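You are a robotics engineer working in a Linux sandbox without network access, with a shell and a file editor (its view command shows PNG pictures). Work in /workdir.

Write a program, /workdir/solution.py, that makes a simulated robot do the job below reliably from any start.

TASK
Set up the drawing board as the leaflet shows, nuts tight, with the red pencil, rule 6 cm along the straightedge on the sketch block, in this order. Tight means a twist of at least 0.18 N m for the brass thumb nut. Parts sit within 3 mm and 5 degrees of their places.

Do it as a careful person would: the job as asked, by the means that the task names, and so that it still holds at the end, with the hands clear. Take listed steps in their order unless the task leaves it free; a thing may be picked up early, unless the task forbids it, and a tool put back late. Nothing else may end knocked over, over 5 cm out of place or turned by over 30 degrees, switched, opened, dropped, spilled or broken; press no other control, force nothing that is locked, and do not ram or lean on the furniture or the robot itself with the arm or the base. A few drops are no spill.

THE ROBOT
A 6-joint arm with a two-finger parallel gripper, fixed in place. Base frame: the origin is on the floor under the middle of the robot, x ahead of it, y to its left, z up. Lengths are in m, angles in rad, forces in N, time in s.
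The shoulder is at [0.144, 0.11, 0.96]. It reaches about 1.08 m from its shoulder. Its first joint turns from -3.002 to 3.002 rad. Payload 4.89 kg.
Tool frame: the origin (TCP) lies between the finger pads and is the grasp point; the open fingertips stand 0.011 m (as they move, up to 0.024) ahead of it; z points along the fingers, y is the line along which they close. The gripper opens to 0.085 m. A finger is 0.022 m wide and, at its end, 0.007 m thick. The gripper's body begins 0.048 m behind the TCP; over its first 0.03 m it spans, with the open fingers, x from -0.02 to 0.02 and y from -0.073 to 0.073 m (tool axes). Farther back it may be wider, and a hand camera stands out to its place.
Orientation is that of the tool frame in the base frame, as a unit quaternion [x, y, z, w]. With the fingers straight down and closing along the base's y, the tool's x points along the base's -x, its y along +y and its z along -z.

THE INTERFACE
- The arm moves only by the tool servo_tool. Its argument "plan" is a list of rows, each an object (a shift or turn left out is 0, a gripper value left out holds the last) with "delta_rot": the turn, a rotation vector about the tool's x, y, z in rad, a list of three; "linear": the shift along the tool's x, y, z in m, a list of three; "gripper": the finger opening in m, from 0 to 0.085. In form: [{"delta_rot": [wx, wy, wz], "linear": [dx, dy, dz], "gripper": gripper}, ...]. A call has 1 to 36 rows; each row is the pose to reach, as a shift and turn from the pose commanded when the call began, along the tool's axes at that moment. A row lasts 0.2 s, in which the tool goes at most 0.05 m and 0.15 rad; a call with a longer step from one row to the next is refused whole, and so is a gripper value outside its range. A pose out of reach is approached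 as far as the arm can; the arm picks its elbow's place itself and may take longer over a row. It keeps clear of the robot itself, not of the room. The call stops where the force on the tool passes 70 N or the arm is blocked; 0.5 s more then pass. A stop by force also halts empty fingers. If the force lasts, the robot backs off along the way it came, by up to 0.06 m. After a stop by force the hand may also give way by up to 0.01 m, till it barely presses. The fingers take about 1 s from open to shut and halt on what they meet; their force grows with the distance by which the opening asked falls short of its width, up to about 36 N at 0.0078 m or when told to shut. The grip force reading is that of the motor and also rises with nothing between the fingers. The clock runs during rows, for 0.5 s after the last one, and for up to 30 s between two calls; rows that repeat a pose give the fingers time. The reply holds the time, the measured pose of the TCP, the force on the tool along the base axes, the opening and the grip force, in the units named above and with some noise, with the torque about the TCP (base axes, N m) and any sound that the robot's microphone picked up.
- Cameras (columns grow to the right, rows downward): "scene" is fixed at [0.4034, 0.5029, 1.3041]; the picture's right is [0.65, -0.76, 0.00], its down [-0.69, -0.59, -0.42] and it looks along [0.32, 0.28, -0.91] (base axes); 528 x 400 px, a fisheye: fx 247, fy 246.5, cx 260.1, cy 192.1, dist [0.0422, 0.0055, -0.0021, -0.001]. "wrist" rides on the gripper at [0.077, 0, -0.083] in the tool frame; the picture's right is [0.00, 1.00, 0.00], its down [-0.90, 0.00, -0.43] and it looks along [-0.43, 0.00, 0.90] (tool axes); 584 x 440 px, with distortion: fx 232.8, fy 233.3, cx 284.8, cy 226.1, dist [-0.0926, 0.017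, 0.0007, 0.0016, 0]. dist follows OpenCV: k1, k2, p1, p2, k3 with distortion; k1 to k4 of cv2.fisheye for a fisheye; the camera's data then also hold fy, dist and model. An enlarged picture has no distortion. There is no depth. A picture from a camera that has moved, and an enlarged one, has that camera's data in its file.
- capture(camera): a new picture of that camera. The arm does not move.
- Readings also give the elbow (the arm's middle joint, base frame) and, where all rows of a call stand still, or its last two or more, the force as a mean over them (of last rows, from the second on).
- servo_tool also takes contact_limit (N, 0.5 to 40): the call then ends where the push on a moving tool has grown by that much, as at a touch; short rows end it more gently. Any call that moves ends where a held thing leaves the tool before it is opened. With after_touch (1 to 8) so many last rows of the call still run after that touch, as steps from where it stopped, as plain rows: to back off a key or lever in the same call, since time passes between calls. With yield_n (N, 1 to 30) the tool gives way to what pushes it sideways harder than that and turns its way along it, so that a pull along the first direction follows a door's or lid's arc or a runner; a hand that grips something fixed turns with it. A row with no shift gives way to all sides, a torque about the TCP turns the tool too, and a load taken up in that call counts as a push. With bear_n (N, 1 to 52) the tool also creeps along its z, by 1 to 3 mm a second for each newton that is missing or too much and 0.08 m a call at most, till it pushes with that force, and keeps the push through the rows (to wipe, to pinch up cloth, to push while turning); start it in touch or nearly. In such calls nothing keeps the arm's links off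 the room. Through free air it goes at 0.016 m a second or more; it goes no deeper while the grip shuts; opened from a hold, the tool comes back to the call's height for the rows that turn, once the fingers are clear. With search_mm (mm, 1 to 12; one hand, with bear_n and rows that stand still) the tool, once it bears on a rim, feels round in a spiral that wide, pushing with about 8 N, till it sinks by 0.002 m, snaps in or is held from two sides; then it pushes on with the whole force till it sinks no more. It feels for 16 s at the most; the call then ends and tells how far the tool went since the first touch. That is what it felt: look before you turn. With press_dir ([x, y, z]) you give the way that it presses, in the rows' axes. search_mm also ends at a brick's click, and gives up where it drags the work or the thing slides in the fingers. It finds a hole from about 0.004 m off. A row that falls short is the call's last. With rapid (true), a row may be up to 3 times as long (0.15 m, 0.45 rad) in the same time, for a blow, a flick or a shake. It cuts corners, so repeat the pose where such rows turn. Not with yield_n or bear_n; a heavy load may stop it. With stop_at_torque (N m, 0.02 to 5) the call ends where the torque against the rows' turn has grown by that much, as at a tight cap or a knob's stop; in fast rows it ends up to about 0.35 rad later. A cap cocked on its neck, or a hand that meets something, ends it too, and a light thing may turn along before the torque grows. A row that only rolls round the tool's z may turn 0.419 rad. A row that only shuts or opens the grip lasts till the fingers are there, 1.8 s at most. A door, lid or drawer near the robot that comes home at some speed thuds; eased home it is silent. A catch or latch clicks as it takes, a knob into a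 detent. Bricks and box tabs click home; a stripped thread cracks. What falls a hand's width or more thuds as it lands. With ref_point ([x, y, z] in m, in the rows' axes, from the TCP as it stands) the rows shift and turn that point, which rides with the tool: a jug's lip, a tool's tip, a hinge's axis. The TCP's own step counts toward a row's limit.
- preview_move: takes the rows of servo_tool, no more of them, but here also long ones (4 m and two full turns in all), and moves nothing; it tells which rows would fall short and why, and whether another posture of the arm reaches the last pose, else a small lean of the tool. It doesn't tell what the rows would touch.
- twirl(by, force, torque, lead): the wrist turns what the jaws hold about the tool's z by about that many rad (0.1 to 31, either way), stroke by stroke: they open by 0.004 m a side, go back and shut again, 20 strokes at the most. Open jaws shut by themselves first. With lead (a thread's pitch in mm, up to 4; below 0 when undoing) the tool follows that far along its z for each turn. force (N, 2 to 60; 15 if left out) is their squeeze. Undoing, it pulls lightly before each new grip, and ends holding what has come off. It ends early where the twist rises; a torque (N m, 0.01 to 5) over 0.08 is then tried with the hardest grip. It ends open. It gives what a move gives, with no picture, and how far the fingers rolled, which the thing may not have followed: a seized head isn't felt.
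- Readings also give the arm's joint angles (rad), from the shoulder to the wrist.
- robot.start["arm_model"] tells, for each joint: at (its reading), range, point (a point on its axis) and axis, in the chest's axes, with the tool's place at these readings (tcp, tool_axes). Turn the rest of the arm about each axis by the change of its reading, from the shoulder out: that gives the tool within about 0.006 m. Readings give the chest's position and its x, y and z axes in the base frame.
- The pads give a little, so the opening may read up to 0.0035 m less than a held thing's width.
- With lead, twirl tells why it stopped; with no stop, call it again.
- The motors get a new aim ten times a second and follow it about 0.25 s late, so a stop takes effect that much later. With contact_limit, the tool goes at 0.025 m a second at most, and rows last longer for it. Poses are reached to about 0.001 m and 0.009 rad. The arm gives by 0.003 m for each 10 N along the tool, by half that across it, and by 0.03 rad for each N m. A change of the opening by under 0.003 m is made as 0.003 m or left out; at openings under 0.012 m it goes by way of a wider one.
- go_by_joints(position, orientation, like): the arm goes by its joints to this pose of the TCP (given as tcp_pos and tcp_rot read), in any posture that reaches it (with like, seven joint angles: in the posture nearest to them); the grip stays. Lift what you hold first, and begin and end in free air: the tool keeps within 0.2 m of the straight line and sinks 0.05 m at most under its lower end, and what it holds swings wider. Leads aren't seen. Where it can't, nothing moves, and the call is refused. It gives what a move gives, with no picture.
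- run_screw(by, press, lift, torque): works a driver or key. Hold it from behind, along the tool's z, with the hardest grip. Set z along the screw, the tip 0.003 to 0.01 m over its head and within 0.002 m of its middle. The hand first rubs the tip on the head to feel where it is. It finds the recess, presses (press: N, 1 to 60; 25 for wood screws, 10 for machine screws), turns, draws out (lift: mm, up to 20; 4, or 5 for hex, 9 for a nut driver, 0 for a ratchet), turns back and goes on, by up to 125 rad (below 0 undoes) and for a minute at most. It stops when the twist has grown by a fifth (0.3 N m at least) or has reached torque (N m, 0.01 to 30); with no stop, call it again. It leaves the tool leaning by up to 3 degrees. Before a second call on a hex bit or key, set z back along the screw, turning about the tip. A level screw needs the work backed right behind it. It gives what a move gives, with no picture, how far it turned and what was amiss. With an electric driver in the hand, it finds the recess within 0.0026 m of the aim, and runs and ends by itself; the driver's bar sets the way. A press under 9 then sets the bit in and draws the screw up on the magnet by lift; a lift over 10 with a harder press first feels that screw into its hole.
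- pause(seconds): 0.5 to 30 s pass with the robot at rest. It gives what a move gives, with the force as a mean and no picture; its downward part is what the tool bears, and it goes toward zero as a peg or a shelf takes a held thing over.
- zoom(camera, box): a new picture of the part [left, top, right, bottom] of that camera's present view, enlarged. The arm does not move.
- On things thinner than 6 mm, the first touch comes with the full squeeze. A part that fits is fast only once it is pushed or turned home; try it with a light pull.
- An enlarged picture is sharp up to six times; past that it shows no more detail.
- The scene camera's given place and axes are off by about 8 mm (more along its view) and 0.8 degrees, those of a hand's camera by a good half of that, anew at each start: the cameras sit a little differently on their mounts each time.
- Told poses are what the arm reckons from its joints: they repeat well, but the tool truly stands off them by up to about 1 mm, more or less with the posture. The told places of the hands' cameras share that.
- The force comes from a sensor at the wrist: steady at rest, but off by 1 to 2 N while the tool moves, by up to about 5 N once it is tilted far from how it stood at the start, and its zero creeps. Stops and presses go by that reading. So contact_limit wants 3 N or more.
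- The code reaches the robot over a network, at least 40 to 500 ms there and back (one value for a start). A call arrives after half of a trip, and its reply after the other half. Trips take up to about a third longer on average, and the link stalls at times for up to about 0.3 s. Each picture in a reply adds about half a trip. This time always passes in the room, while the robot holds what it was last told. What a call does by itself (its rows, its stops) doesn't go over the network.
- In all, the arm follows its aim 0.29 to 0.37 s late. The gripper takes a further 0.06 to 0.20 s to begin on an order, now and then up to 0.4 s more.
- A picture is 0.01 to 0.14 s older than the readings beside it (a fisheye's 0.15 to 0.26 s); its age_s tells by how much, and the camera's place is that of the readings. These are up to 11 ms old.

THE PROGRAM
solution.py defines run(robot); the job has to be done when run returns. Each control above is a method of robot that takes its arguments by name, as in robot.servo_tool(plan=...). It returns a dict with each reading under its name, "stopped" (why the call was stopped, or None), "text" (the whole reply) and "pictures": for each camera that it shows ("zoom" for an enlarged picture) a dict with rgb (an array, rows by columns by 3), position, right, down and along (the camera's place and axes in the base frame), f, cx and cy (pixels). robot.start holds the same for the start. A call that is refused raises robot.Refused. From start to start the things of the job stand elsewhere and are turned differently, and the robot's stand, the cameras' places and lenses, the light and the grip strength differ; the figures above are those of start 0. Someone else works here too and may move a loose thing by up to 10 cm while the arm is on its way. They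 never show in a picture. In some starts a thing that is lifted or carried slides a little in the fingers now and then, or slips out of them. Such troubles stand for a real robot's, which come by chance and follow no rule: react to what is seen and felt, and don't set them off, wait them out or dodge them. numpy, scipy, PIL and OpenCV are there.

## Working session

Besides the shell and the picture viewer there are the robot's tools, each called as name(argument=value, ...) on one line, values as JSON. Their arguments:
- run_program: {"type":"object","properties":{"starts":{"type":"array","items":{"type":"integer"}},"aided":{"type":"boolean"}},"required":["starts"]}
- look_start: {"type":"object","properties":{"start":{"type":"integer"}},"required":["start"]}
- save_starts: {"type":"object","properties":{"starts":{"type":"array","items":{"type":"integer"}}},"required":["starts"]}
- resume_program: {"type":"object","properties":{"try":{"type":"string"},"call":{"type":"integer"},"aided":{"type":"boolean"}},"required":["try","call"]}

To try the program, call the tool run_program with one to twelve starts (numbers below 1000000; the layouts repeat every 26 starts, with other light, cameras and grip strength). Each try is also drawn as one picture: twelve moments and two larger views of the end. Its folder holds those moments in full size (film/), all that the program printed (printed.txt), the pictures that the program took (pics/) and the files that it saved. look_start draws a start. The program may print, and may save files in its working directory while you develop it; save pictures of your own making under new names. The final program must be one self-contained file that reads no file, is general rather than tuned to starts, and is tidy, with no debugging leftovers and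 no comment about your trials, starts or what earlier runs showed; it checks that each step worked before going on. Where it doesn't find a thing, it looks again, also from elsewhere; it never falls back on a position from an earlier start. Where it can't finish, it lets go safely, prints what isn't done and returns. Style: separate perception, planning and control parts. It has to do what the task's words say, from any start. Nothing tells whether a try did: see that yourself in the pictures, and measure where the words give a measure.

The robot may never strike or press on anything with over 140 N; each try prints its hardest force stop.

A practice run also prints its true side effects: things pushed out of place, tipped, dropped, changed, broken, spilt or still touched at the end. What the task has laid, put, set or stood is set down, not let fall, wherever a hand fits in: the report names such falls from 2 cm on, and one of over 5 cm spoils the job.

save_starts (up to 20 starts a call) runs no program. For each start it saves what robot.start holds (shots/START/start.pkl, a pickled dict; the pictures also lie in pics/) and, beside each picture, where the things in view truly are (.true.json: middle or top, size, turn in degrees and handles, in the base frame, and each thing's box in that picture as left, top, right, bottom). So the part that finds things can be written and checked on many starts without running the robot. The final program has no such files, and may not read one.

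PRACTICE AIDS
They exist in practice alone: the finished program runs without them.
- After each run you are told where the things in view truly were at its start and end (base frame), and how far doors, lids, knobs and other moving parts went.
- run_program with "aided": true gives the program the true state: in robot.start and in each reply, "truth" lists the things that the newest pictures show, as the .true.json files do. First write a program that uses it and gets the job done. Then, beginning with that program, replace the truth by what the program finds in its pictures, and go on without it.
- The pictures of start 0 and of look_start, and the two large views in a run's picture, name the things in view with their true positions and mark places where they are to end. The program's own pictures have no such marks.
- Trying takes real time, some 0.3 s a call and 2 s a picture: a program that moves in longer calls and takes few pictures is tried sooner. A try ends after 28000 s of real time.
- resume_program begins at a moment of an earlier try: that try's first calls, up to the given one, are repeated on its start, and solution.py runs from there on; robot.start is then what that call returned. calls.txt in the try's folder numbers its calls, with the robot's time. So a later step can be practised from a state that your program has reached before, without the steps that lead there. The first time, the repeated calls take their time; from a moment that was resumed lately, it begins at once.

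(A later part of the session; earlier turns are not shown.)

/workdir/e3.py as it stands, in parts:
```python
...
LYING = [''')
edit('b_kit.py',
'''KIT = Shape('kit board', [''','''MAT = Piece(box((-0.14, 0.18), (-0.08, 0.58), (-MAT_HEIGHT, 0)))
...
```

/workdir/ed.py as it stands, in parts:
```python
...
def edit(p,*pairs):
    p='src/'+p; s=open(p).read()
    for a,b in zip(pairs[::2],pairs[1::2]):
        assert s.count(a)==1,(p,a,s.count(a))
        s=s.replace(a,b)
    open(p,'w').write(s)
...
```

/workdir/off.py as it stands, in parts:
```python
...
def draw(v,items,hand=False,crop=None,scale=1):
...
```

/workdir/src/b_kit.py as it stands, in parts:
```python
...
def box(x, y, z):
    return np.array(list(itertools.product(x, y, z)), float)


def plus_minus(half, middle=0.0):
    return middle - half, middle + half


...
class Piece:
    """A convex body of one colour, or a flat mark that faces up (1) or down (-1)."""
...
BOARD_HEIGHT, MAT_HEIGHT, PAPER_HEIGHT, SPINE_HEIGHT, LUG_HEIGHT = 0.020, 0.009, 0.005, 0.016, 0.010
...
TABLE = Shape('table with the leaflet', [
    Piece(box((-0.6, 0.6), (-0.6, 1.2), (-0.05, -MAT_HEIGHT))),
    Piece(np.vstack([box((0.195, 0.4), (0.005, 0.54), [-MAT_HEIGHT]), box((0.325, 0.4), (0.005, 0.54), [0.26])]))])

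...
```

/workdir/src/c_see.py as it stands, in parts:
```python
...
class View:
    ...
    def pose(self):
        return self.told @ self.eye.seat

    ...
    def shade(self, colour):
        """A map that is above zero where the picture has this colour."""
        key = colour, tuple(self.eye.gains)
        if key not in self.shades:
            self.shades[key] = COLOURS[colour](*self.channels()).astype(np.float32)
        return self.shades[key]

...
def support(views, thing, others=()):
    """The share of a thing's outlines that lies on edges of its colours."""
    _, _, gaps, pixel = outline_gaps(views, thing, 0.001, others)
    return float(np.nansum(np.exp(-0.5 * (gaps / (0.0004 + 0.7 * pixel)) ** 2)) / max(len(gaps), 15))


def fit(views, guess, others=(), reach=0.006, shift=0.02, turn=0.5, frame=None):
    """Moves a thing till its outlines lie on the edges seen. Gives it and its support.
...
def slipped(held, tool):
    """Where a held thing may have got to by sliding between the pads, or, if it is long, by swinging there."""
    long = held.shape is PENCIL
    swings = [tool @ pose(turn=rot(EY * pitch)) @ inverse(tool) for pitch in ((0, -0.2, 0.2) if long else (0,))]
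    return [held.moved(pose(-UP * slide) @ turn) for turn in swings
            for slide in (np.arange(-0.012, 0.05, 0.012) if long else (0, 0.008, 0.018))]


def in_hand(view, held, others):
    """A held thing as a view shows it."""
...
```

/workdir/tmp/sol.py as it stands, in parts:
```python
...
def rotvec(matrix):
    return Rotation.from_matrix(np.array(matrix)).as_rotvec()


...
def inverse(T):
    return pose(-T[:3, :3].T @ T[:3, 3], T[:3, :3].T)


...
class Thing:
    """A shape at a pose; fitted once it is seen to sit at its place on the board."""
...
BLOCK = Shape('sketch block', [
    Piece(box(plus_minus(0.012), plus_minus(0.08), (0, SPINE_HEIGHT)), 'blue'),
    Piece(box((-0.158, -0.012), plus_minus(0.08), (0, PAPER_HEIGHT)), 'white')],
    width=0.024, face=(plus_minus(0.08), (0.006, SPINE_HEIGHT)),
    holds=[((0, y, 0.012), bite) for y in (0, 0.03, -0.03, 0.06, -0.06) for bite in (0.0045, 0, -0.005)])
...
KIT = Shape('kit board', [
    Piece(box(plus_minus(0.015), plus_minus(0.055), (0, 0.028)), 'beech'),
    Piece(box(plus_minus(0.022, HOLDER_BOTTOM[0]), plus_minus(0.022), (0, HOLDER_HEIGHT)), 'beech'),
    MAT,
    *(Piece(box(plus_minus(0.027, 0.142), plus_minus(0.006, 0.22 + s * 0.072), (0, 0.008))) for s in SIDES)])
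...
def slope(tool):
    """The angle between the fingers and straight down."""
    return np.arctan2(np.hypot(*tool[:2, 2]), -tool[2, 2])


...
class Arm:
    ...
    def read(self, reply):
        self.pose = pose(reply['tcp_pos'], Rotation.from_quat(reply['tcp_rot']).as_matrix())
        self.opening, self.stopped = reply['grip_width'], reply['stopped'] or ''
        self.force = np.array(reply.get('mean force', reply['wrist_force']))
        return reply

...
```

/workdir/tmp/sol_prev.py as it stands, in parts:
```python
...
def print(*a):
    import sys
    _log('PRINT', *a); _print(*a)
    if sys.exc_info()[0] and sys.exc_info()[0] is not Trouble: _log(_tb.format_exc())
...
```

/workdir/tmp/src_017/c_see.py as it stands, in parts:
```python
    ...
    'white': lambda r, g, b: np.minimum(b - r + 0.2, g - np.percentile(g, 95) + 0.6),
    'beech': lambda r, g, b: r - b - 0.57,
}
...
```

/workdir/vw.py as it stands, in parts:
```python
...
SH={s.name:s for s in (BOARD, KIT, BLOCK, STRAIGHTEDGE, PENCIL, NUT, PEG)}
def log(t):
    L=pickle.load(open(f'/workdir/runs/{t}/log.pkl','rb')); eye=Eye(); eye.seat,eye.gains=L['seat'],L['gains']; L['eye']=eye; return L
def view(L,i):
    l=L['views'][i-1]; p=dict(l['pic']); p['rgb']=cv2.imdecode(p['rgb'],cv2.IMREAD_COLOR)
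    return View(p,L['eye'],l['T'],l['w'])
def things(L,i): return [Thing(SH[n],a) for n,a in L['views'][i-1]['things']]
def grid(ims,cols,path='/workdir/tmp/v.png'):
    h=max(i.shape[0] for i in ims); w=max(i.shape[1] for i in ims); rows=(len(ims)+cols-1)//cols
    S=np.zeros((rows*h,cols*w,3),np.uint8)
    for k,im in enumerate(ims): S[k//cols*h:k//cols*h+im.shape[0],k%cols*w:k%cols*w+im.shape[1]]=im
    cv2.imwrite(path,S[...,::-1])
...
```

```bash
cd /workdir && sed -i "s/'beech': lambda r, g, b: r - b - 0.57/'beech': lambda r, g, b: r - b - 0.625/" src/c_see.py && grep -n "beech'" src/c_see.py && python3 vw.py 031_start81 28 31 32 45 46 47 && cat src/z_dev.py
```

```text
16:    'beech': lambda r, g, b: r - b - 0.625,


# ---- development hooks ----
import pickle as _pk, time as _tm, traceback as _tb, base64 as _b64
np.set_printoptions(precision=4, suppress=True, linewidth=200)
_F = None; _ST = dict(t=0, calls=0, pics=0, truth=None, job=None); _VIEWS = []; _STATES = []
def _log(*a):
    global _F
    if _F is None: _F = open('dev.txt', 'w')
    _F.write(f"[{_ST['t']:.0f} c{_ST['calls']} p{_ST['pics']}] " + ' '.join(str(x) for x in a) + '\n'); _F.flush()
_print = print
def print(*a):
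    import sys
    _log('PRINT', *a); _print(*a)
    if sys.exc_info()[0] and sys.exc_info()[0] is not Trouble: _log(_tb.format_exc())
def _desc(t):
    j = _ST['job']; B = j.scene.board if j and j.scene else np.eye(4); r = inverse(B) @ t.at
    return f"{t.shape.name} {(r[:3,3]*1000).round(1)} lean {np.degrees(lean(r)):.1f} yaw {np.degrees(heading(r)):.1f}"
class _Robot:
    def __init__(s, r): s.r = r; s.start = r.start; s.Refused = r.Refused
    def __getattr__(s, n):
        def f(**k):
            if _ST['t'] > 3300: raise SystemError('time cap')
            o = getattr(s.r, n)(**k); _ST['calls'] += 1; _ST['t'] = o.get('time', _ST['t'])
            if n in ('capture', 'zoom'):
                _ST['pics'] += 1; a = _ST['job'].arm
                p = dict(list(o['pictures'].values())[0]); p['rgb'] = cv2.imencode('.jpg', p['rgb'], [cv2.IMWRITE_JPEG_QUALITY, 95, cv2.IMWRITE_JPEG_SAMPLING_FACTOR, cv2.IMWRITE_JPEG_SAMPLING_FACTOR_444])[1]
                sc = _ST['job'].scene
                _VIEWS.append(dict(pic=p, T=a.pose, w=a.opening, truth=o.get('truth'), things=[(t.shape.name, t.at) for t in (sc.things if sc else []) + ([a.held] if a.load else [])]))
            if o.get('truth'): _ST['truth'] = o['truth']
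            _ST['M'] = o.get('ft_torque')
            if o.get('stopped') or n == 'twirl' or 'bear_n' in k or 'sound' in str(o.keys()) or n == 'pause':
                _log('  ', n, (o.get('stopped') or '').split(';')[0][:60], o.get('tcp_pos'), 'F', o.get('mean force', o.get('wrist_force')), 'M', o.get('ft_torque'), 'w', o.get('grip_width'), {q: v for q, v in o.items() if 'sound' in q or 'roll' in q or 'heard' in q})
            return o
        return f
def _wrap(cls, name, after=None, before=None):
    g = getattr(cls, name)
    def f(s, *a, **k):
        if before: _log(name, '>', before(s, *a, **k))
        r = g(s, *a, **k)
        if after: _log(name, '=', after(s, r, *a, **k))
        return r
    setattr(cls, name, f)
_fit = fit
def fit(*a, **k):
    r = _fit(*a, **k); _ST['share'] = round(r[1], 2); return r
def _state(j): return _pk.dumps(dict(seat=j.arm.eye.seat, gains=j.arm.eye.gains, start={k: v for k, v in j.arm.robot.start.items()}, things=[(t.shape.name, t.at, t.fitted) for t in j.scene.things]))
def _mark(j, name):
    if j.scene and not j.arm.load:
        d = _pk.loads(_state(j)); d['start'] = None; _STATES.append((_ST['calls'], name, d))
    return ''
_wrap(Job, 'find_board', lambda s, r: f"{s.scene.board[:3,3]} yaw {np.degrees(heading(s.scene.board)):.2f} seat {s.arm.eye.seat[:3,3]*1000}")
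_wrap(Job, 'survey', lambda s, r, sh, *a: '; '.join(_desc(t) for t in s.scene.loose(*sh)))
_wrap(Job, 'examine', lambda s, r, t: f"{_desc(t)} s{r:.2f}")
_wrap(Scene, 'track_board', lambda s, r, *a: f"{r} {s.board[:3,3]} yaw {np.degrees(heading(s.board)):.2f} s{_ST['share']}")
_wrap(Job, 'take', lambda s, r, t, p: f"{_desc(t)} s{_ST['share']} w {s.arm.opening} load {s.arm.load.at[:3,3]*1000}", lambda s, t, p: f"slope {np.degrees(slope(squared_up(t)@p.grasp)):.0f}>{np.degrees(slope(p.goal@p.grasp)):.0f} open {p.opening:.3f} yaw {np.degrees(s.arm.reach.yaw(squared_up(t)@p.grasp)):.0f}>{np.degrees(s.arm.reach.yaw(p.goal@p.grasp)):.0f} grasp {p.grasp[:3,3]*1000}")
_rl = Job.regard_load
def _regard(s):
    a = s.arm.load.at; _rl(s); b = s.arm.load.at
    _log('regard', f"s{_ST['share']} shift {(b[:3,3]-a[:3,3])*1000} turn {np.degrees(rotvec(b[:3,:3]@a[:3,:3].T)).round(1)}")
Job.regard_load = _regard
_wrap(Arm, 'touch', lambda s, r, *a: f"{r} " + (_desc(s.held) if s.load else str(s.pose[:3, 3])))
for _n in ('fit_part', 'screw_on', 'push_in_peg', 'rule_line', 'return_pencil'):
    _wrap(Job, _n, lambda s, r, *a: bool(r), lambda s, *a, _n=_n: _mark(s, _n))
_wrap(Job, 'rake', lambda s, r, t, *a: _desc(t), lambda s, t, T, st: f'{_desc(t)} stroke {st*1000} tool {T[:3,3]}')
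_wrap(Job, 'recover', None, lambda s: '')
_wrap(Arm, 'roll', lambda s, r, a, *x, **k: f"{a:.1f} {r} M {_ST.get('M')}")
_wrap(Job, 'sight_lug', lambda s, r, *a: f"off {r[1]*1000} s{_ST['share']}")
_wrap(Job, 'park', None, lambda s, g: _desc(Thing(s.arm.load.shape, g)))
_DROP = {}; _carry = Job.carry
def _drop(s, at):
    arm = s.arm; sh = arm.load.shape
    if not _DROP.get(sh.name): return _carry(s, at)
    _DROP[sh.name] -= 1; rng = np.random.default_rng(int(abs(arm.pose[0, 3]) * 1e6))
    stops = s.planner.route(arm.aim, s.tool_for(at), arm.opening, arm.load)
    poses = s.planner.lowered(arm.way(*stops), arm.opening, arm.load)
    arm.follow(poses[:max(1, int(len(poses) * rng.uniform(0.1, 0.8)))])
    if sh.is_round:
        m = arm.held.middle
        for _ in range(20):
            T = pose(m + UP * 0.005, rot(rot(UP * rng.uniform(0, 6.3)) @ EX * (0.85 if sh is NUT else 0.2))) @ shifted(arm.aim, -m)
            if arm.reach.allows(T) and clearance(s.planner.obstacles(), apply(T, hand_skin(0.05))) > 0.004: arm.go(T); break
    _log('DROP', _desc(arm.held)); arm.load = None; arm.grip(0.05)
    raise Trouble('forced drop')
Job.carry = _drop
_SH = {s.name: s for s in (BOARD, KIT, BLOCK, STRAIGHTEDGE, PENCIL, NUT, PEG)}
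def run(robot):
    r = _Robot(robot); t0 = _tm.time(); job = None
    try:
        if _RESUME:
            o = robot.pause(seconds=0.5); c = robot.capture(camera='wrist'); d = min(_pk.loads(_b64.b64decode(_RESUME)), key=lambda d: abs(d['t'] - o['time'])); _ST['calls'] = d['call'] + 2
            r.start = dict(o, arm_model=d['arm_model'], pictures=c['pictures']); r.start['chest position'] = d['chest']
        job = _ST['job'] = Job(r)
        if _RESUME:
            job.arm.eye.seat, job.arm.eye.gains = d['seat'], d['gains']
            job.scene = Scene(d['things'][0][1]); job.planner = Planner(job.arm.reach, job.scene)
            job.scene.things = [Thing(_SH[n], at) for n, at, _ in d['things']]
            for t, (_, _, f) in zip(job.scene.things, d['things']): t.fitted = f
        exec(_CODE, dict(globals(), job=job, arm=job.arm, robot=r))
    except Exception:
        _log(_tb.format_exc()); _print(_tb.format_exc()[-400:])
    _log('END real', round(_tm.time() - t0))
    _pk.dump(dict(views=_VIEWS, states=_STATES, seat=job.arm.eye.seat, gains=job.arm.eye.gains, arm_model=r.start['arm_model'], chest=r.start['chest position']), open('log.pkl', 'wb'))
```

View /workdir/tmp/v.png

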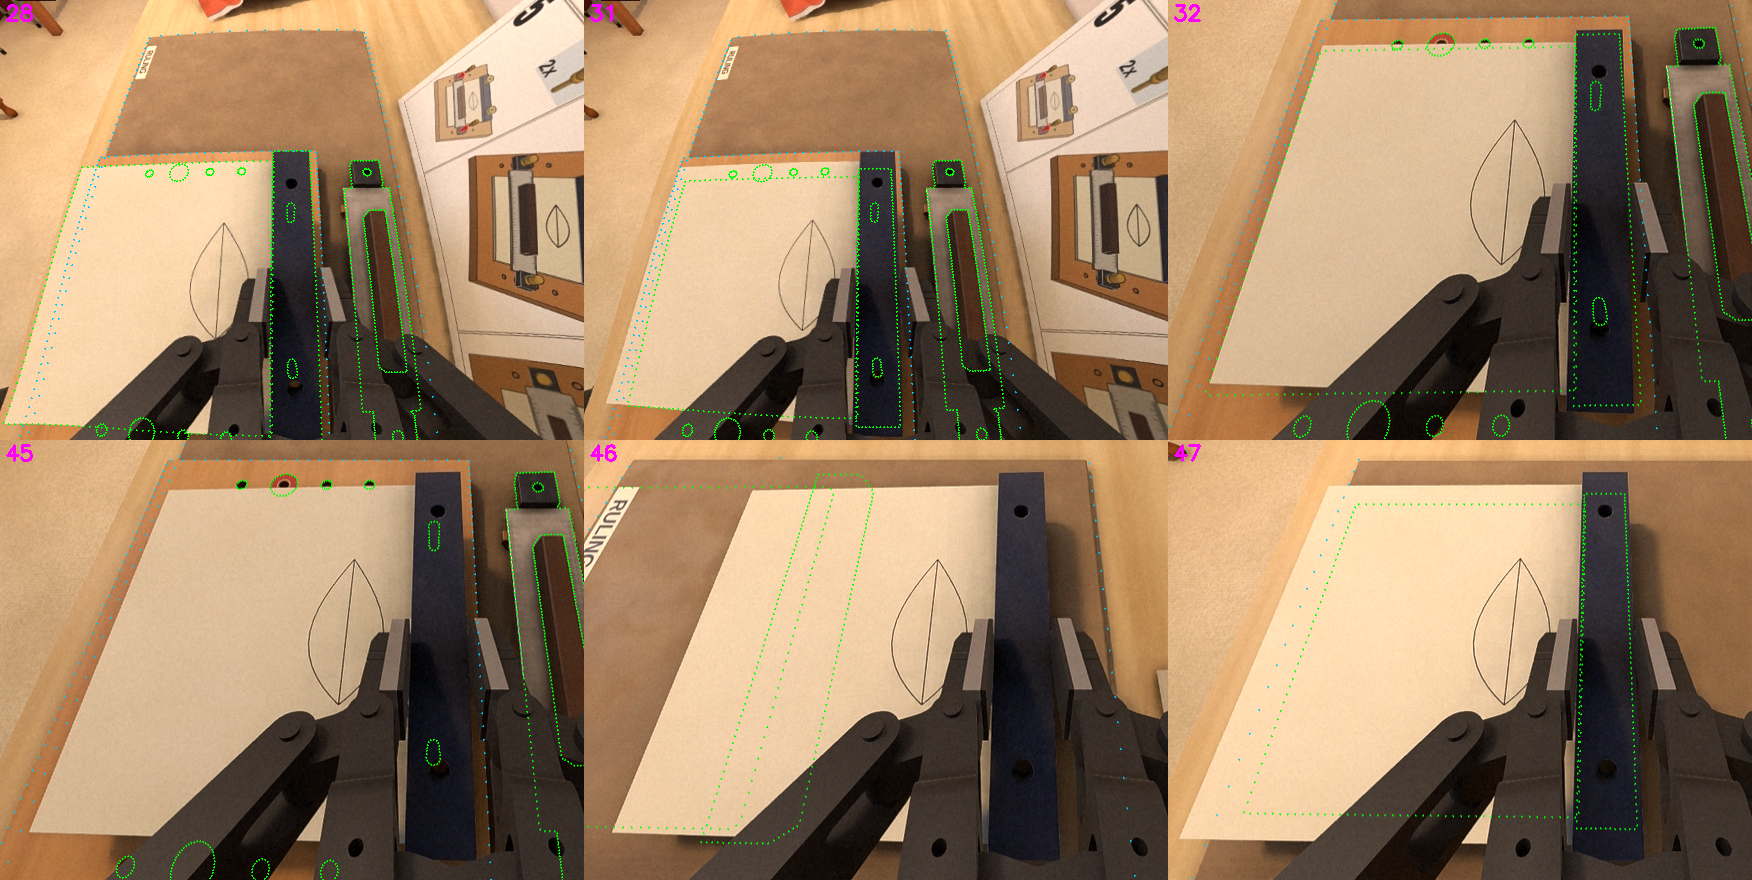

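```bash
cd /workdir && cat > t48.py <<'EOF'
from vw import *
L=log('031_start81')
def held(i):
    l=L['views'][i-1]; return Thing(SH[l['things'][-1][0]],l['things'][-1][1])
def load(i): return inverse(L['views'][i-1]['T'])@held(i).at
good=None
v=view(L,47); kit=[t for t in things(L,47) if t.shape is KIT]
g=in_hand(v,held(47),kit); good=inverse(v.tool)@g.at; print('good',good[:3,3]*1000,support([v],g,kit))
ims=[]
for i in (28,29,30,31,32,33,45,46,47):
    v=view(L,i); h=held(i); s=in_hand(v,h,kit); G=Thing(BLOCK,v.tool@good); s2=in_hand(v,G,kit)
    print(i,'prior',load(i)[:3,3]*1000,round(support([v],h,kit),2),'fit',(inverse(v.tool)@s.at)[:3,3]*1000,round(support([v],s,kit),2),'| good',round(support([v],G,kit),2),(inverse(v.tool)@s2.at)[:3,3]*1000,round(support([v],s2,kit),2))
    if i in (31,32,45):
        ims.append(cv2.resize(draw(v,[s]),(584,440),interpolation=cv2.INTER_AREA)); m=np.zeros_like(v.rgb)
        for c,col in (('white',(255,255,255)),('blue',(0,0,255))): m[v.shade(c)>0]=col
        ims.append(cv2.resize(m,(584,440)))
grid(ims[::2]+ims[1::2],3)
EOF
python3 t48.py
```

```text
good [-10.1981   1.0162  43.0672] 0.9206156454777066
28 prior [-8.3409  0.     37.1824] 0.71 fit [-8.6637  0.4761 37.8584] 0.92 | good 0.39 [-8.8843  0.8172 39.8143] 0.55
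29 prior [-8.6594  0.4777 37.8661] 0.93 fit [-8.7026  0.5431 37.8187] 0.94 | good 0.41 [-8.9027  0.8267 39.874 ] 0.55
30 prior [-8.6594  0.4777 37.8661] 0.34 fit [-9.8871  0.6623 47.1001] 0.43 | good 0.37 [-10.0754   1.1048  46.5162] 0.6
31 prior [-8.6594  0.4777 37.8661] 0.46 fit [-9.5688  0.7216 45.9714] 0.58 | good 0.6 [-10.1162   1.111   46.3209] 0.85
32 prior [-9.57    0.7137 45.9918] 0.38 fit [-8.7073  0.9675 48.877 ] 0.69 | good 0.49 [-9.6106  1.3626 46.5696] 0.8
33 prior [-8.72    0.9871 48.8459] 0.53 fit [-8.9923  0.9786 49.1065] 0.68 | good 0.52 [-9.9089  1.2238 47.0688] 0.8
45 prior [-12.0539   0.8395  47.6902] 0.75 fit [-12.2969   1.0705  47.2236] 0.77 | good 0.65 [-11.349    1.1193  47.9894] 0.77
46 prior [-12.2819   1.0747  47.2431] 0.77 fit [-12.516    1.189   47.2032] 0.75 | good 0.65 [-11.3682   1.2105  48.385 ] 0.77
47 prior [-12.5207   1.1955  47.2023] 0.48 fit [-10.1981   1.0162  43.0672] 0.92 | good 0.92 [-9.8105  1.0167 43.0559] 0.94
```

View /workdir/tmp/v.png

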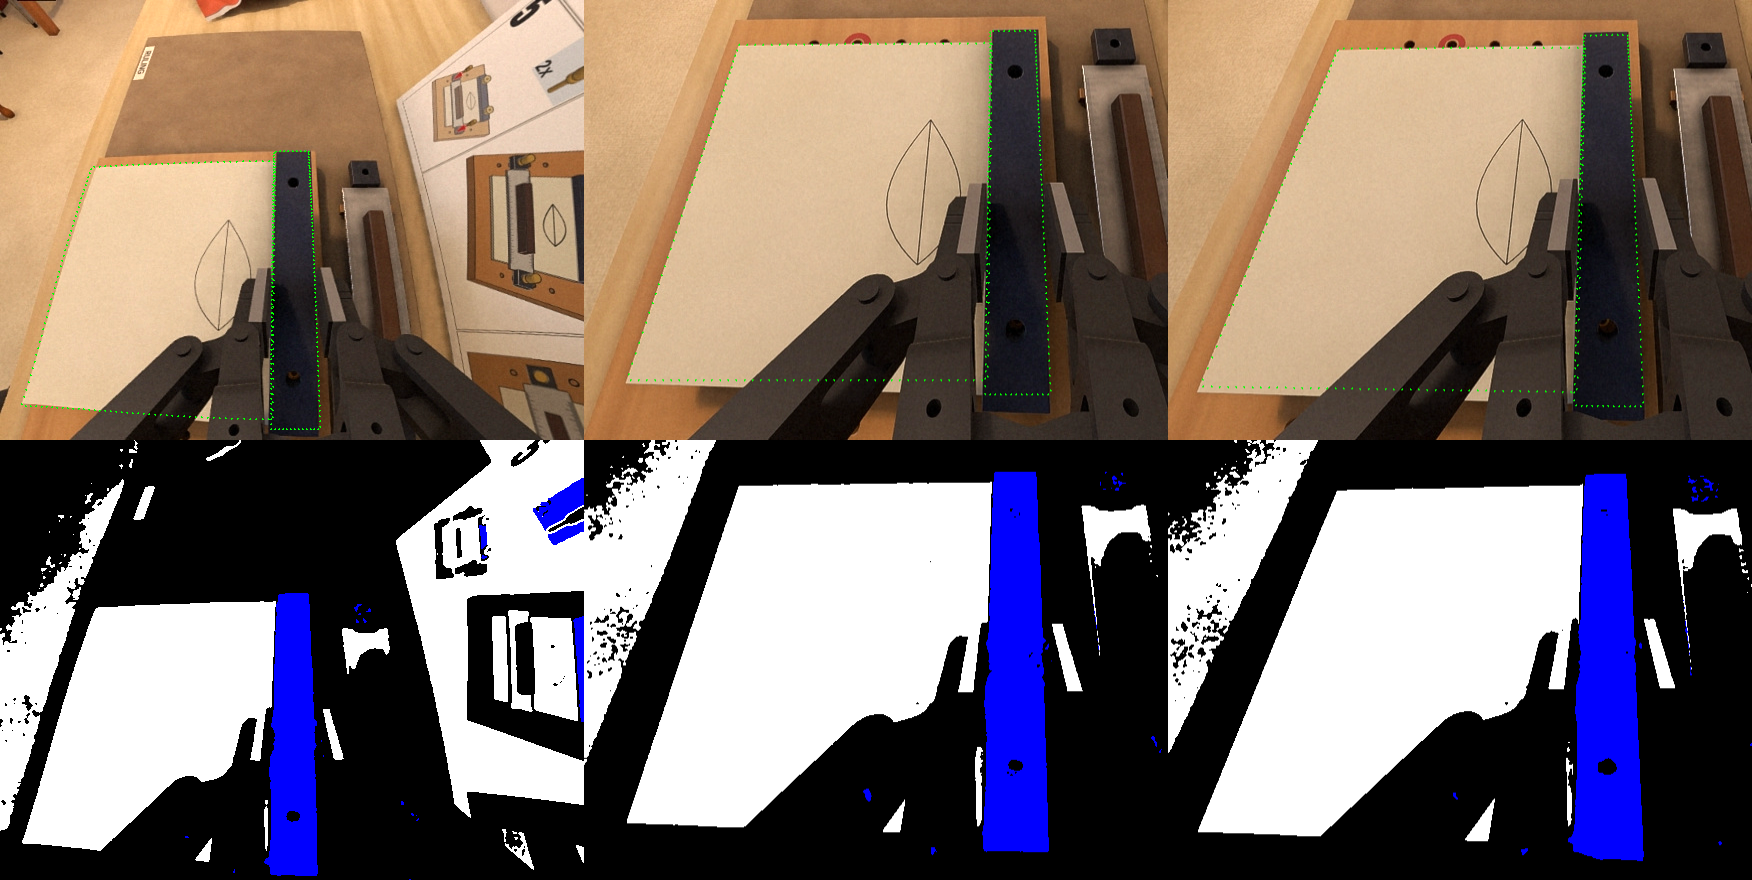

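```bash
cd /workdir && cat > t49.py <<'EOF'
from vw import *
L=log('031_start81')
def held(i):
    l=L['views'][i-1]; return Thing(SH[l['things'][-1][0]],l['things'][-1][1])
kit=[t for t in things(L,47) if t.shape is KIT]
h0=inverse(L['views'][29-1]['T'])@held(29).at
for i in (28,29,30,31,32,33,38,45,46,47):
    v=view(L,i); h=Thing(BLOCK,v.tool@h0); frame=pose(h.middle,v.tool[:3,:3])
    out=[]
    for sh,tu in (((0.004,0.0004,0.006),(0.002,0.3,0.002)),((0.004,0.001,0.006),(0.05,0.3,0.05))):
        s,share=max((fit([v],g,kit,0.012,sh,tu,frame) for g in slipped(h,v.tool)),key=lambda r:r[1])
        D=inverse(h.at)@s.at
        out.append(f's{share:.2f} own shift {(D[:3,3]*1000).round(1)} own turn {np.degrees(rotvec(D[:3,:3])).round(1)}')
    print(i,' | '.join(out))
EOF
python3 t49.py
```

```text
28 s0.93 own shift [ 0.1 -0.1 -0.2] own turn [0.1 0.  0. ] | s0.94 own shift [ 0.   0.4 -1. ] own turn [-0.   0.3  0.1]
29 s0.95 own shift [ 0.1 -0.1 -0.2] own turn [0. 0. 0.] | s0.94 own shift [ 0.   0.4 -1. ] own turn [-0.1  0.3  0.1]
30 s0.51 own shift [ 0.   7.2 -8.9] own turn [-1.9 -0.  -0. ] | s0.70 own shift [ 0.7  3.1 -4.1] own turn [-1.  -1.5 -1. ]
31 s0.70 own shift [ 0.2  7.3 -8.3] own turn [-2. -0. -0.] | s0.96 own shift [ 0.8  3.3 -4.2] own turn [-1.1 -1.3 -1. ]
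32 s0.67 own shift [ 0.4  8.2 -7.9] own turn [ 0.4 -0.  -0. ] | s0.97 own shift [ 1.1  4.2 -3.3] own turn [ 1.3 -1.5 -0.9]
33 s0.65 own shift [ 0.2  8.  -8.6] own turn [-0.5 -0.  -0. ] | s0.96 own shift [ 0.9  3.7 -3.8] own turn [ 0.4 -1.5 -1. ]
38 s0.64 own shift [ 0.3  7.3 -9.9] own turn [-3. -0. -0.] | s0.97 own shift [ 0.9  3.2 -4.7] own turn [-2.1 -1.7 -0.9]
45 s0.66 own shift [  0.2   6.3 -10.4] own turn [-4.3 -0.  -0. ] | s0.96 own shift [ 0.8  2.4 -4.7] own turn [-3.4 -1.8 -0.8]
46 s0.65 own shift [  0.3   6.5 -10.7] own turn [-4.2 -0.  -0. ] | s0.95 own shift [ 0.9  2.6 -4.9] own turn [-3.4 -1.8 -0.8]
47 s0.81 own shift [ 0.5  4.5 -5.8] own turn [-4.   0.  -0.1] | s0.94 own shift [ 0.5  2.9 -4.9] own turn [-3.5 -0.2 -0.7]
```

```bash
cd /workdir && cat > t50.py <<'EOF'
from vw import *
import glob,re
for d in sorted(glob.glob('runs/02[238]*')+glob.glob('runs/031*')):
    L=log(d[5:])
    for m in re.finditer(r'p(\d+)\] regard',open(d+'/dev.txt').read()):
        i=int(m.group(1)); l=L['views'][i-1]; h=Thing(SH[l['things'][-1][0]],l['things'][-1][1])
        if h.shape.is_round or d.endswith('start81') and 33<i<46: continue
        v=view(L,i); kit=[t for t in things(L,i) if t.shape is KIT]; frame=pose(h.middle,v.tool[:3,:3])
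        a=in_hand(v,h,kit); sa=support([v],a,kit)
        s,share=max((fit([v],g,kit,0.012,(0.004,0.001,0.006),(0.05,0.3,0.05),frame) for g in slipped(h,v.tool)),key=lambda r:r[1])
        f=lambda s:(lambda D:f'{(D[:3,3]*1000).round(1)} {np.degrees(rotvec(D[:3,:3])).round(1)}')(inverse(h.at)@s.at)
        print(d[5:],i,h.shape.name[:5],f'sl{np.degrees(slope(v.tool)):.0f} s{sa:.2f} {f(a):42s} | s{share:.2f} {f(s)}', '<<<' if share>sa+0.08 else '',flush=True)
EOF
python3 t50.py > tmp/t50.txt; grep -c . tmp/t50.txt; sort -k3,3 -s tmp/t50.txt | cut -c5-150 | sed 's/  */ /g'
```

```text
89
start13 28 sketc sl0 s0.93 [-0.2 -0.1 -0.4] [-0. -0. 0.] | s0.96 [-0.2 0. -0.8] [0.1 0.1 0. ] 
start14 28 sketc sl30 s0.55 [0.1 0.4 0.7] [-0.1 0. -0. ] | s0.60 [-0.3 -0.5 -0.6] [-0. 0.4 -0.3] 
start15 28 sketc sl0 s0.61 [-0.1 0.1 -0.3] [ 0.1 0. -0. ] | s0.78 [-1.5 0.5 -2.2] [0.2 4.9 0. ] <<<
start16 28 sketc sl0 s0.60 [-0. 0.1 -0. ] [ 0.3 0. -0. ] | s0.77 [-0.6 0.5 -4.6] [-0.6 1.6 -0. ] <<<
start17 28 sketc sl8 s0.68 [-0.2 -0. 0.6] [ 0.2 0. -0. ] | s0.89 [-0.5 0.6 -3.1] [0.1 1.2 0.1] <<<
start18 28 sketc sl0 s0.87 [-0.4 0. -0. ] [0. 0. 0.1] | s0.89 [-0.5 -0.1 -1.2] [-0.2 0.3 0.1] 
start26 28 sketc sl7 s0.51 [ 0.5 -0.6 -0.7] [0.4 0. 0. ] | s0.55 [ 0.2 -0.7 -4.3] [-2.2 1.1 0.1] 
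start53 28 sketc sl0 s0.75 [0.2 0.3 0.8] [0.3 0. 0. ] | s0.84 [ 0. 0.5 -1. ] [ 0.3 0.6 -0. ] <<<
start54 28 sketc sl0 s0.88 [-0.2 -0.5 0. ] [0.1 0. 0.1] | s0.94 [-0.2 -0.5 -0.6] [-0. 0.2 0.1] 
start55 28 sketc sl45 s0.80 [ 0.6 0.3 -0.1] [0.1 0. 0. ] | s0.89 [ 0.5 1.4 -2.4] [0. 0.7 0.1] <<<
start55 31 sketc sl45 s0.83 [ 0.1 0. -0.3] [-0.1 0. 0. ] | s0.89 [-0.1 0.8 -2.1] [-0.1 0.6 0. ] 
start56 28 sketc sl7 s0.51 [-0.1 0.3 -0.5] [ 0.2 0. -0. ] | s0.66 [-0.7 0.7 -2.8] [ 0.4 2. -0. ] <<<
start57 34 sketc sl0 s0.65 [ 0.3 -0.5 0.1] [-0. 0. 0.] | s0.73 [ 0.2 -0.3 -3.5] [1.4 1. 0.2] <<<
start58 28 sketc sl7 s0.54 [-0.2 -0.8 -0.7] [0.1 0. 0. ] | s0.55 [-0.2 -1. -0.7] [0.1 0. 0. ] 
start59 34 sketc sl0 s0.72 [ 0.1 -0.1 0.7] [0. 0. 0.] | s0.86 [ 0. 0.1 -1.2] [0. 0.6 0.1] <<<
start60 28 sketc sl0 s0.71 [ 0.2 -0.4 0.6] [0. 0. 0.1] | s0.83 [ 0.2 -0.3 -0.2] [0.1 0.3 0.2] <<<
start39 28 sketc sl0 s0.62 [ 0.3 0.7 -0.1] [-0.1 0. -0. ] | s0.82 [ 0.1 0.9 -2. ] [ 0.1 0.5 -0.1] <<<
start40 28 sketc sl30 s0.36 [-0.2 0.1 -0.4] [-0.4 -0. 0. ] | s0.38 [-0.6 0.7 -2.5] [ 1.8 0.6 -0.2] 
start40 31 sketc sl30 s0.38 [ 0. -0.1 -0.7] [ 0.1 -0. -0. ] | s0.38 [-0.4 0.8 -2.8] [ 2.6 0.5 -0.3] 
start40 32 sketc sl30 s0.36 [-0. 0. 0.2] [ 0.2 -0. -0. ] | s0.38 [-0.2 -0.2 0. ] [ 0.2 0. -0.1] 
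start40 33 sketc sl30 s0.37 [-0.3 -0. -0.3] [-0.1 -0. 0. ] | s0.38 [-0.3 0.3 0. ] [-0.1 -0.1 0.1] 
start40 34 sketc sl30 s0.38 [-0.1 0.1 0.2] [ 0.1 -0. 0. ] | s0.39 [-0.1 0.2 0.3] [ 0.1 -0. 0. ] 
start41 28 sketc sl0 s0.77 [-0. -0. 0.1] [0.1 0. 0. ] | s0.80 [-0.1 0.1 -0.5] [0.5 0.2 0.1] 
start42 28 sketc sl0 s0.75 [-0.1 -0.1 0.6] [-0. 0. -0.] | s0.86 [-0.2 0.1 -0.7] [ 0.2 0.4 -0. ] <<<
start43 34 sketc sl7 s0.62 [ 0.2 0. -6. ] [-1.7 0. -0. ] | s0.69 [-0.6 -0.8 -4. ] [-1.9 3.2 -0. ] 
start43 36 sketc sl9 s0.72 [-0.1 -0.7 5.5] [ 1.8 0. -0. ] | s0.75 [-0.2 -0.6 4.1] [ 2.1 0.5 -0.1] 
start44 43 sketc sl0 s0.70 [ 0.6 -0.1 -0.9] [-0.3 0. 0. ] | s0.77 [ 0.6 -0.1 -1.8] [ 0. -0.1 0.1] 
start61 28 sketc sl52 s0.91 [ 0.3 -0.7 0.2] [ 0.1 0. -0. ] | s0.97 [ 0.3 -0.7 -0.8] [ 0.3 0.3 -0. ] 
start61 40 sketc sl7 s0.73 [-0.2 -0. -0. ] [-0.1 0. -0. ] | s0.87 [-0.4 0.2 -1.8] [ 0. 0.6 -0. ] <<<
start62 28 sketc sl0 s0.66 [ 0.4 -0.1 -1.8] [-0.1 0. -0. ] | s0.69 [ 0.6 -0.1 -3.2] [ 0.6 -0.6 -0.1] 
start63 28 sketc sl0 s0.76 [-0. 0.6 -0.4] [-0. -0. -0.] | s0.79 [-0.1 0.6 -0.9] [ 0.2 0.2 -0. ] 
start64 28 sketc sl0 s0.73 [-0.3 0.2 0.5] [ 0.3 0. -0. ] | s0.84 [-0.5 0.3 -1.1] [0.7 0.5 0. ] <<<
start78 28 sketc sl7 s0.51 [-0.1 0.3 -4.2] [ 0.1 -0. -0. ] | s0.77 [ 0.3 0.5 -6.5] [-0.2 -1. -0.3] <<<
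start79 28 sketc sl0 s0.86 [-0.4 0.5 -7.1] [-0. -0.1 0. ] | s0.96 [-0.1 0.3 -3.9] [ 0. -1.1 0. ] <<<
start66 28 sketc sl30 s0.31 [0. 0. 0.] [0. 0. 0.] | s0.39 [-0.7 -0.8 -1.9] [-0.1 0.5 -0.2] 
start68 28 sketc sl0 s0.75 [ 0.6 -0.3 -0.4] [-0.1 0. -0. ] | s0.75 [ 0.9 -0.3 -1.5] [ 0.5 -0.7 -0. ] 
start70 43 sketc sl0 s0.74 [-0. -0.6 -0.8] [-0.1 -0. -0. ] | s0.75 [-0.1 -0.6 -1.2] [ 0.1 0.2 -0. ] 
start80 28 sketc sl0 s0.86 [-0.5 -0.1 0.5] [ 0. 0. -0.] | s0.93 [-0.6 -0.3 -0.6] [-0.1 0.3 -0.1] 
start81 28 sketc sl45 s0.92 [ 0.5 0.2 -0.7] [ 0.2 -0. 0. ] | s0.94 [ 0.5 0.5 -1.1] [0.2 0.1 0.2] 
start81 31 sketc sl45 s0.58 [ 0.2 5.1 -6.4] [-0.7 -0.1 -0. ] | s0.96 [ 0.8 3.3 -4.2] [-1.1 -1.3 -1. ] <<<
start81 32 sketc sl45 s0.69 [ 0.3 2.7 -1.4] [ 1.2 -0. -0.1] | s0.97 [ 0.8 -0.9 3. ] [ 2. -1.4 -0.9] <<<
start81 33 sketc sl44 s0.68 [-0. -0. -0.4] [-0.9 -0. -0. ] | s0.97 [ 0.4 -3.8 4.2] [-0.1 -1.5 -0.9] <<<
start81 46 sketc sl48 s0.75 [ 0.1 -0.2 -0.1] [ 0.1 -0. -0. ] | s0.95 [ 0.4 -1.7 4.6] [ 0.2 -1.5 -0.1] <<<
start81 47 sketc sl48 s0.92 [-0.1 -1.5 4.5] [0.3 0.1 0. ] | s0.94 [-0.1 -1.1 4.5] [0. 0.2 0.1] 
start81 59 sketc sl7 s0.73 [-0.2 0.2 -0.4] [ 0. -0. -0.] | s0.79 [-0.4 0.4 -1.5] [0. 0.3 0. ] 
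start83 40 sketc sl0 s0.84 [ 0.3 0.7 -0.1] [-0.1 0. -0.1] | s0.86 [ 0.2 0.6 -0.7] [-0.2 0.2 -0.1] 
start84 28 sketc sl7 s0.63 [-0.4 0.1 0. ] [-0. 0. -0.] | s0.80 [-1.1 0.7 -5.2] [-0.5 1.7 0. ] <<<
start85 28 sketc sl0 s0.66 [ 0.4 0.5 -0.1] [-0.1 0. 0. ] | s0.73 [ 0.3 0.6 -0.6] [0.2 0.5 0.1] 
start86 28 sketc sl0 s0.69 [ 0.2 -0.1 0.6] [ 0. 0. -0.] | s0.85 [ 0.2 -0. -1. ] [ 0.2 0.5 -0.1] <<<
start89 34 sketc sl0 s0.64 [ 0.4 0. -0.8] [-0. 0. 0.] | s0.73 [ 0.5 0.1 -2.6] [ 0. -0.4 0.1] <<<
start90 28 sketc sl0 s0.67 [ 0.6 -0. -1.2] [ 0.1 0. -0. ] | s0.77 [-0.7 -0.2 -1.3] [ 0.1 5.6 -0.1] <<<
start13 100 strai sl0 s0.77 [ 0. -0.3 1.1] [0.5 0. 0.1] | s0.79 [-0.1 -0.7 2.1] [1.2 1.2 0.1] 
start14 100 strai sl0 s0.71 [ 0.2 -0.2 0.2] [-0.1 -0. -0. ] | s0.71 [-0.2 -1.4 1.9] [ 1.3 1. -0.1] 
start15 100 strai sl0 s0.74 [-0.1 -1. 1.9] [-1.5 0. 0. ] | s0.75 [ 0.1 -1.3 2. ] [-1.4 -0.5 0.2] 
start16 100 strai sl0 s0.74 [ 0. -0.2 0.3] [ 0. -0. -0.] | s0.76 [-0.5 -0.5 0.9] [ 0.3 1.4 -0.2] 
start17 100 strai sl0 s0.76 [ 0.2 -0.3 1.4] [ 0.5 0. -0. ] | s0.77 [ 0.1 -0.6 1.9] [ 1.3 0.6 -0.2] 
start18 100 strai sl0 s0.74 [-0.4 0.1 0.7] [0.6 0. 0. ] | s0.76 [-0.7 -0.1 1.6] [ 1.1 1.1 -0. ] 
start26 114 strai sl0 s0.76 [0.3 0.2 0.2] [ 0.1 0. -0. ] | s0.78 [1. 0.2 0.1] [ 0.1 -1.4 -0.3] 
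start53 135 strai sl0 s0.78 [ 0. -0.1 1.6] [0.5 0. 0. ] | s0.76 [-0.1 -0.4 2.2] [ 1. 1. -0.] 
start54 111 strai sl0 s0.75 [-0.4 -0.2 0.1] [ 0.4 -0. 0.1] | s0.79 [-0.4 -0.4 0.2] [0.5 1.7 0.4] 
start55 160 strai sl0 s0.73 [-0. 0.1 1.3] [0.8 0. 0. ] | s0.73 [ 0. -0.1 1.9] [1.2 0.3 0.2] 
start57 128 strai sl0 s0.75 [ 0.3 -0.1 0.9] [1. 0. 0.] | s0.74 [ 0.6 -0.3 1.7] [ 1.5 -0.4 0.3] 
start58 117 strai sl0 s0.75 [ 0.2 -0.3 1.1] [ 0.6 0. -0. ] | s0.76 [-0. -0.5 1.7] [ 1. 1.6 -0.2] 
start59 117 strai sl0 s0.84 [-0.1 0. 0.8] [0.4 0. 0. ] | s0.86 [-0.3 -0.1 1.3] [0.8 1. 0.1] 
start60 111 strai sl0 s0.81 [ 0.1 -0.2 -0.1] [-0. -0. -0.] | s0.81 [-0.2 -0.3 0.2] [ 0.2 0.8 -0. ] 
start39 100 strai sl0 s0.75 [-0.4 -0.6 -0. ] [-0.1 -0. 0. ] | s0.74 [-0.7 -1.3 2.1] [1.4 0.1 0.1] 
start40 116 strai sl0 s0.76 [-0.5 0. -0.1] [ 0.3 -0. -0. ] | s0.79 [-1. -0.5 1.2] [ 1.1 1.3 -0.1] 
start41 100 strai sl0 s0.77 [0.1 0. 1. ] [-0.2 0. 0. ] | s0.76 [-0. -0.6 1.9] [0.4 0.8 0. ] 
start42 100 strai sl0 s0.77 [-0. -0.2 0.7] [0.4 0. 0. ] | s0.78 [-0.2 -0.6 1.5] [1.1 0.9 0.1] 
start43 107 strai sl0 s0.75 [ 0. -0.1 1.6] [0.8 0. 0. ] | s0.74 [ 0.1 -0.5 2.4] [ 1.3 -0. 0.1] 
start44 115 strai sl0 s0.72 [-0.4 -0.7 1.3] [0.4 0. 0. ] | s0.81 [-0.8 -1.5 2.5] [1.2 1.9 0.1] <<<
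start44 117 strai sl0 s0.74 [-0.1 -0.2 -1.8] [0.7 0. 0. ] | s0.76 [-0.2 -0.4 -1.7] [0.8 1. 0.1] 
start61 112 strai sl0 s0.76 [ 0. -0.1 0.6] [0.5 0. 0. ] | s0.77 [-0.2 -0.7 1.9] [ 1.4 1.3 -0. ] 
start62 100 strai sl0 s0.74 [-0. -0.4 1.3] [ 0.3 0. -0. ] | s0.74 [-0.3 -0.9 2.5] [ 1.3 1.6 -0.2] 
start63 100 strai sl0 s0.79 [ 0.1 -0.2 1.5] [ 0.6 -0. 0. ] | s0.78 [ 0.1 -0.6 2.1] [1.1 0.3 0.2] 
start64 100 strai sl0 s0.79 [ 0.3 -0.3 2. ] [ 0.8 0. -0. ] | s0.79 [ 0.3 -0.7 2.7] [ 1.2 0.5 -0.2] 
start78 100 strai sl0 s0.76 [-0. -0.2 -2.6] [0.3 0. 0. ] | s0.78 [-0.3 -0.6 -2.1] [ 0.7 1.2 -0. ] 
start79 111 strai sl0 s0.79 [0.2 0.1 1.4] [0.6 0. 0. ] | s0.79 [0.4 0. 2. ] [ 0.9 -0.4 0.1] 
start66 100 strai sl0 s0.75 [-0.2 -0.2 1.1] [ 0.2 -0. -0. ] | s0.77 [-0.6 -0.7 2.8] [ 1.3 1. -0.2] 
start68 100 strai sl0 s0.75 [-0.4 0.1 0.6] [ 0.5 -0. 0. ] | s0.77 [-0.9 -0.3 1.7] [ 1.2 1.5 -0.1] 
start70 126 strai sl0 s0.74 [-0.2 -0.4 0.1] [-0.2 0. 0. ] | s0.75 [-0.6 -0.5 0.4] [-0.2 2.1 0. ] 
start80 100 strai sl0 s0.80 [-0.3 -0.3 -0.3] [0.2 0. 0. ] | s0.82 [-0.7 -0.4 -0.1] [0.3 1.3 0. ] 
start81 131 strai sl0 s0.77 [ 0.2 -0.4 1.4] [ 0.7 0. -0. ] | s0.77 [-0. -0.5 1.4] [ 0.8 0.9 -0.1] 
start83 112 strai sl0 s0.74 [ 0.2 -0.1 0.5] [ 0. 0. -0.] | s0.75 [-0.3 0. 0.2] [ 0. 1.7 -0.2] 
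start84 100 strai sl0 s0.76 [ 0. -0.5 0.6] [0.1 0. 0. ] | s0.75 [-0.2 -1.1 2. ] [1. 0.8 0. ] 
start85 100 strai sl0 s0.74 [-0.6 -0.3 0.1] [ 0.2 -0. 0.1] | s0.76 [-1.2 -0.3 0.3] [0.2 2. 0.2] 
start86 100 strai sl0 s0.74 [-0.4 -0.2 0.8] [0.2 0. 0. ] | s0.75 [-0.7 -0.5 1.8] [0.8 1.3 0.1] 
start89 106 strai sl0 s0.76 [-0.2 -0.3 1.5] [ 0.9 -0. -0. ] | s0.76 [-0.3 -0.8 2.4] [ 1.6 0.2 -0.1] 
start90 111 strai sl0 s0.75 [-0.5 -0. 0.2] [0. 0. 0.1] | s0.77 [-1.1 -0.1 0.6] [0.1 1.6 0.1] 
```

```bash
cd /workdir && python3 - <<'EOF'
import glob,re,numpy as np
worst=[]
for d in sorted(glob.glob('runs/02[238]*')+glob.glob('runs/031*')):
    P=[np.array(m.split(),float) for m in re.findall(r'(?:track_board = \w+|find_board =) \[([^\]]*)\]',open(d+'/dev.txt').read())]
    worst.append((round(1000*np.linalg.norm(np.array(P)-P[0],axis=1).max(),1),d[5:]))
print(sorted(worst)[::-1][:8])
EOF
grep -n "KIT_FROM_BOARD\|TABLE" src/*.py t*.py | cut -c1-150
python3 - <<'EOF'
import sys; sys.path.insert(0,'/workdir')
from ed import edit
edit('b_kit.py','''    Piece(box((-0.6, 0.6), (-0.6, 1.2), (-0.05, -MAT_HEIGHT))),
    Piece(np.vstack([box((0.195, 0.4), (0.005, 0.54), [-MAT_HEIGHT]), box((0.325, 0.4), (0.005, 0.54), [0.26])]))])''',
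'''    Piece(box(plus_minus(0.6), plus_minus(0.9), (-0.04, 0))),
    Piece(np.vstack([box((0.23, 0.435), (-0.215, 0.32), [0]), box((0.36, 0.435), (-0.215, 0.32), [0.27])]))])''')
EOF
cat ed.py
```

```text
[(np.float64(6.9), '023_start55'), (np.float64(5.5), '023_start59'), (np.float64(1.9), '023_start53'), (np.float64(1.8), '028_start41'), (np.float64(1.6), '028_start64'), (np.float64(1.5), '031_start68'), (np.float64(1.4), '028_start63'), (np.float64(1.3), '022_start17')]
src/b_kit.py:181:TABLE = Shape('table with the leaflet', [
src/d_plan.py:126:KIT_FROM_BOARD = pose((0.035, -0.22, -BOARD_HEIGHT))
src/d_plan.py:139:        table = kit[0].at if kit else self.scene.board @ KIT_FROM_BOARD
src/d_plan.py:140:        return self.scene.without(*but) + [Thing(TABLE, table)]
t46.py:4:    L=log(d[5:]); B=L['views'][9]['things'][0][1]; K=B@KIT_FROM_BOARD
import os; os.chdir('/workdir')
def edit(p,*pairs):
    p='src/'+p; s=open(p).read()
    for a,b in zip(pairs[::2],pairs[1::2]):
        assert s.count(a)==1,(p,a,s.count(a))
        s=s.replace(a,b)
    open(p,'w').write(s)
def between(p,a,b):
    s=open('src/'+p).read(); return s[s.index(a):s.index(b,s.index(a))]
```

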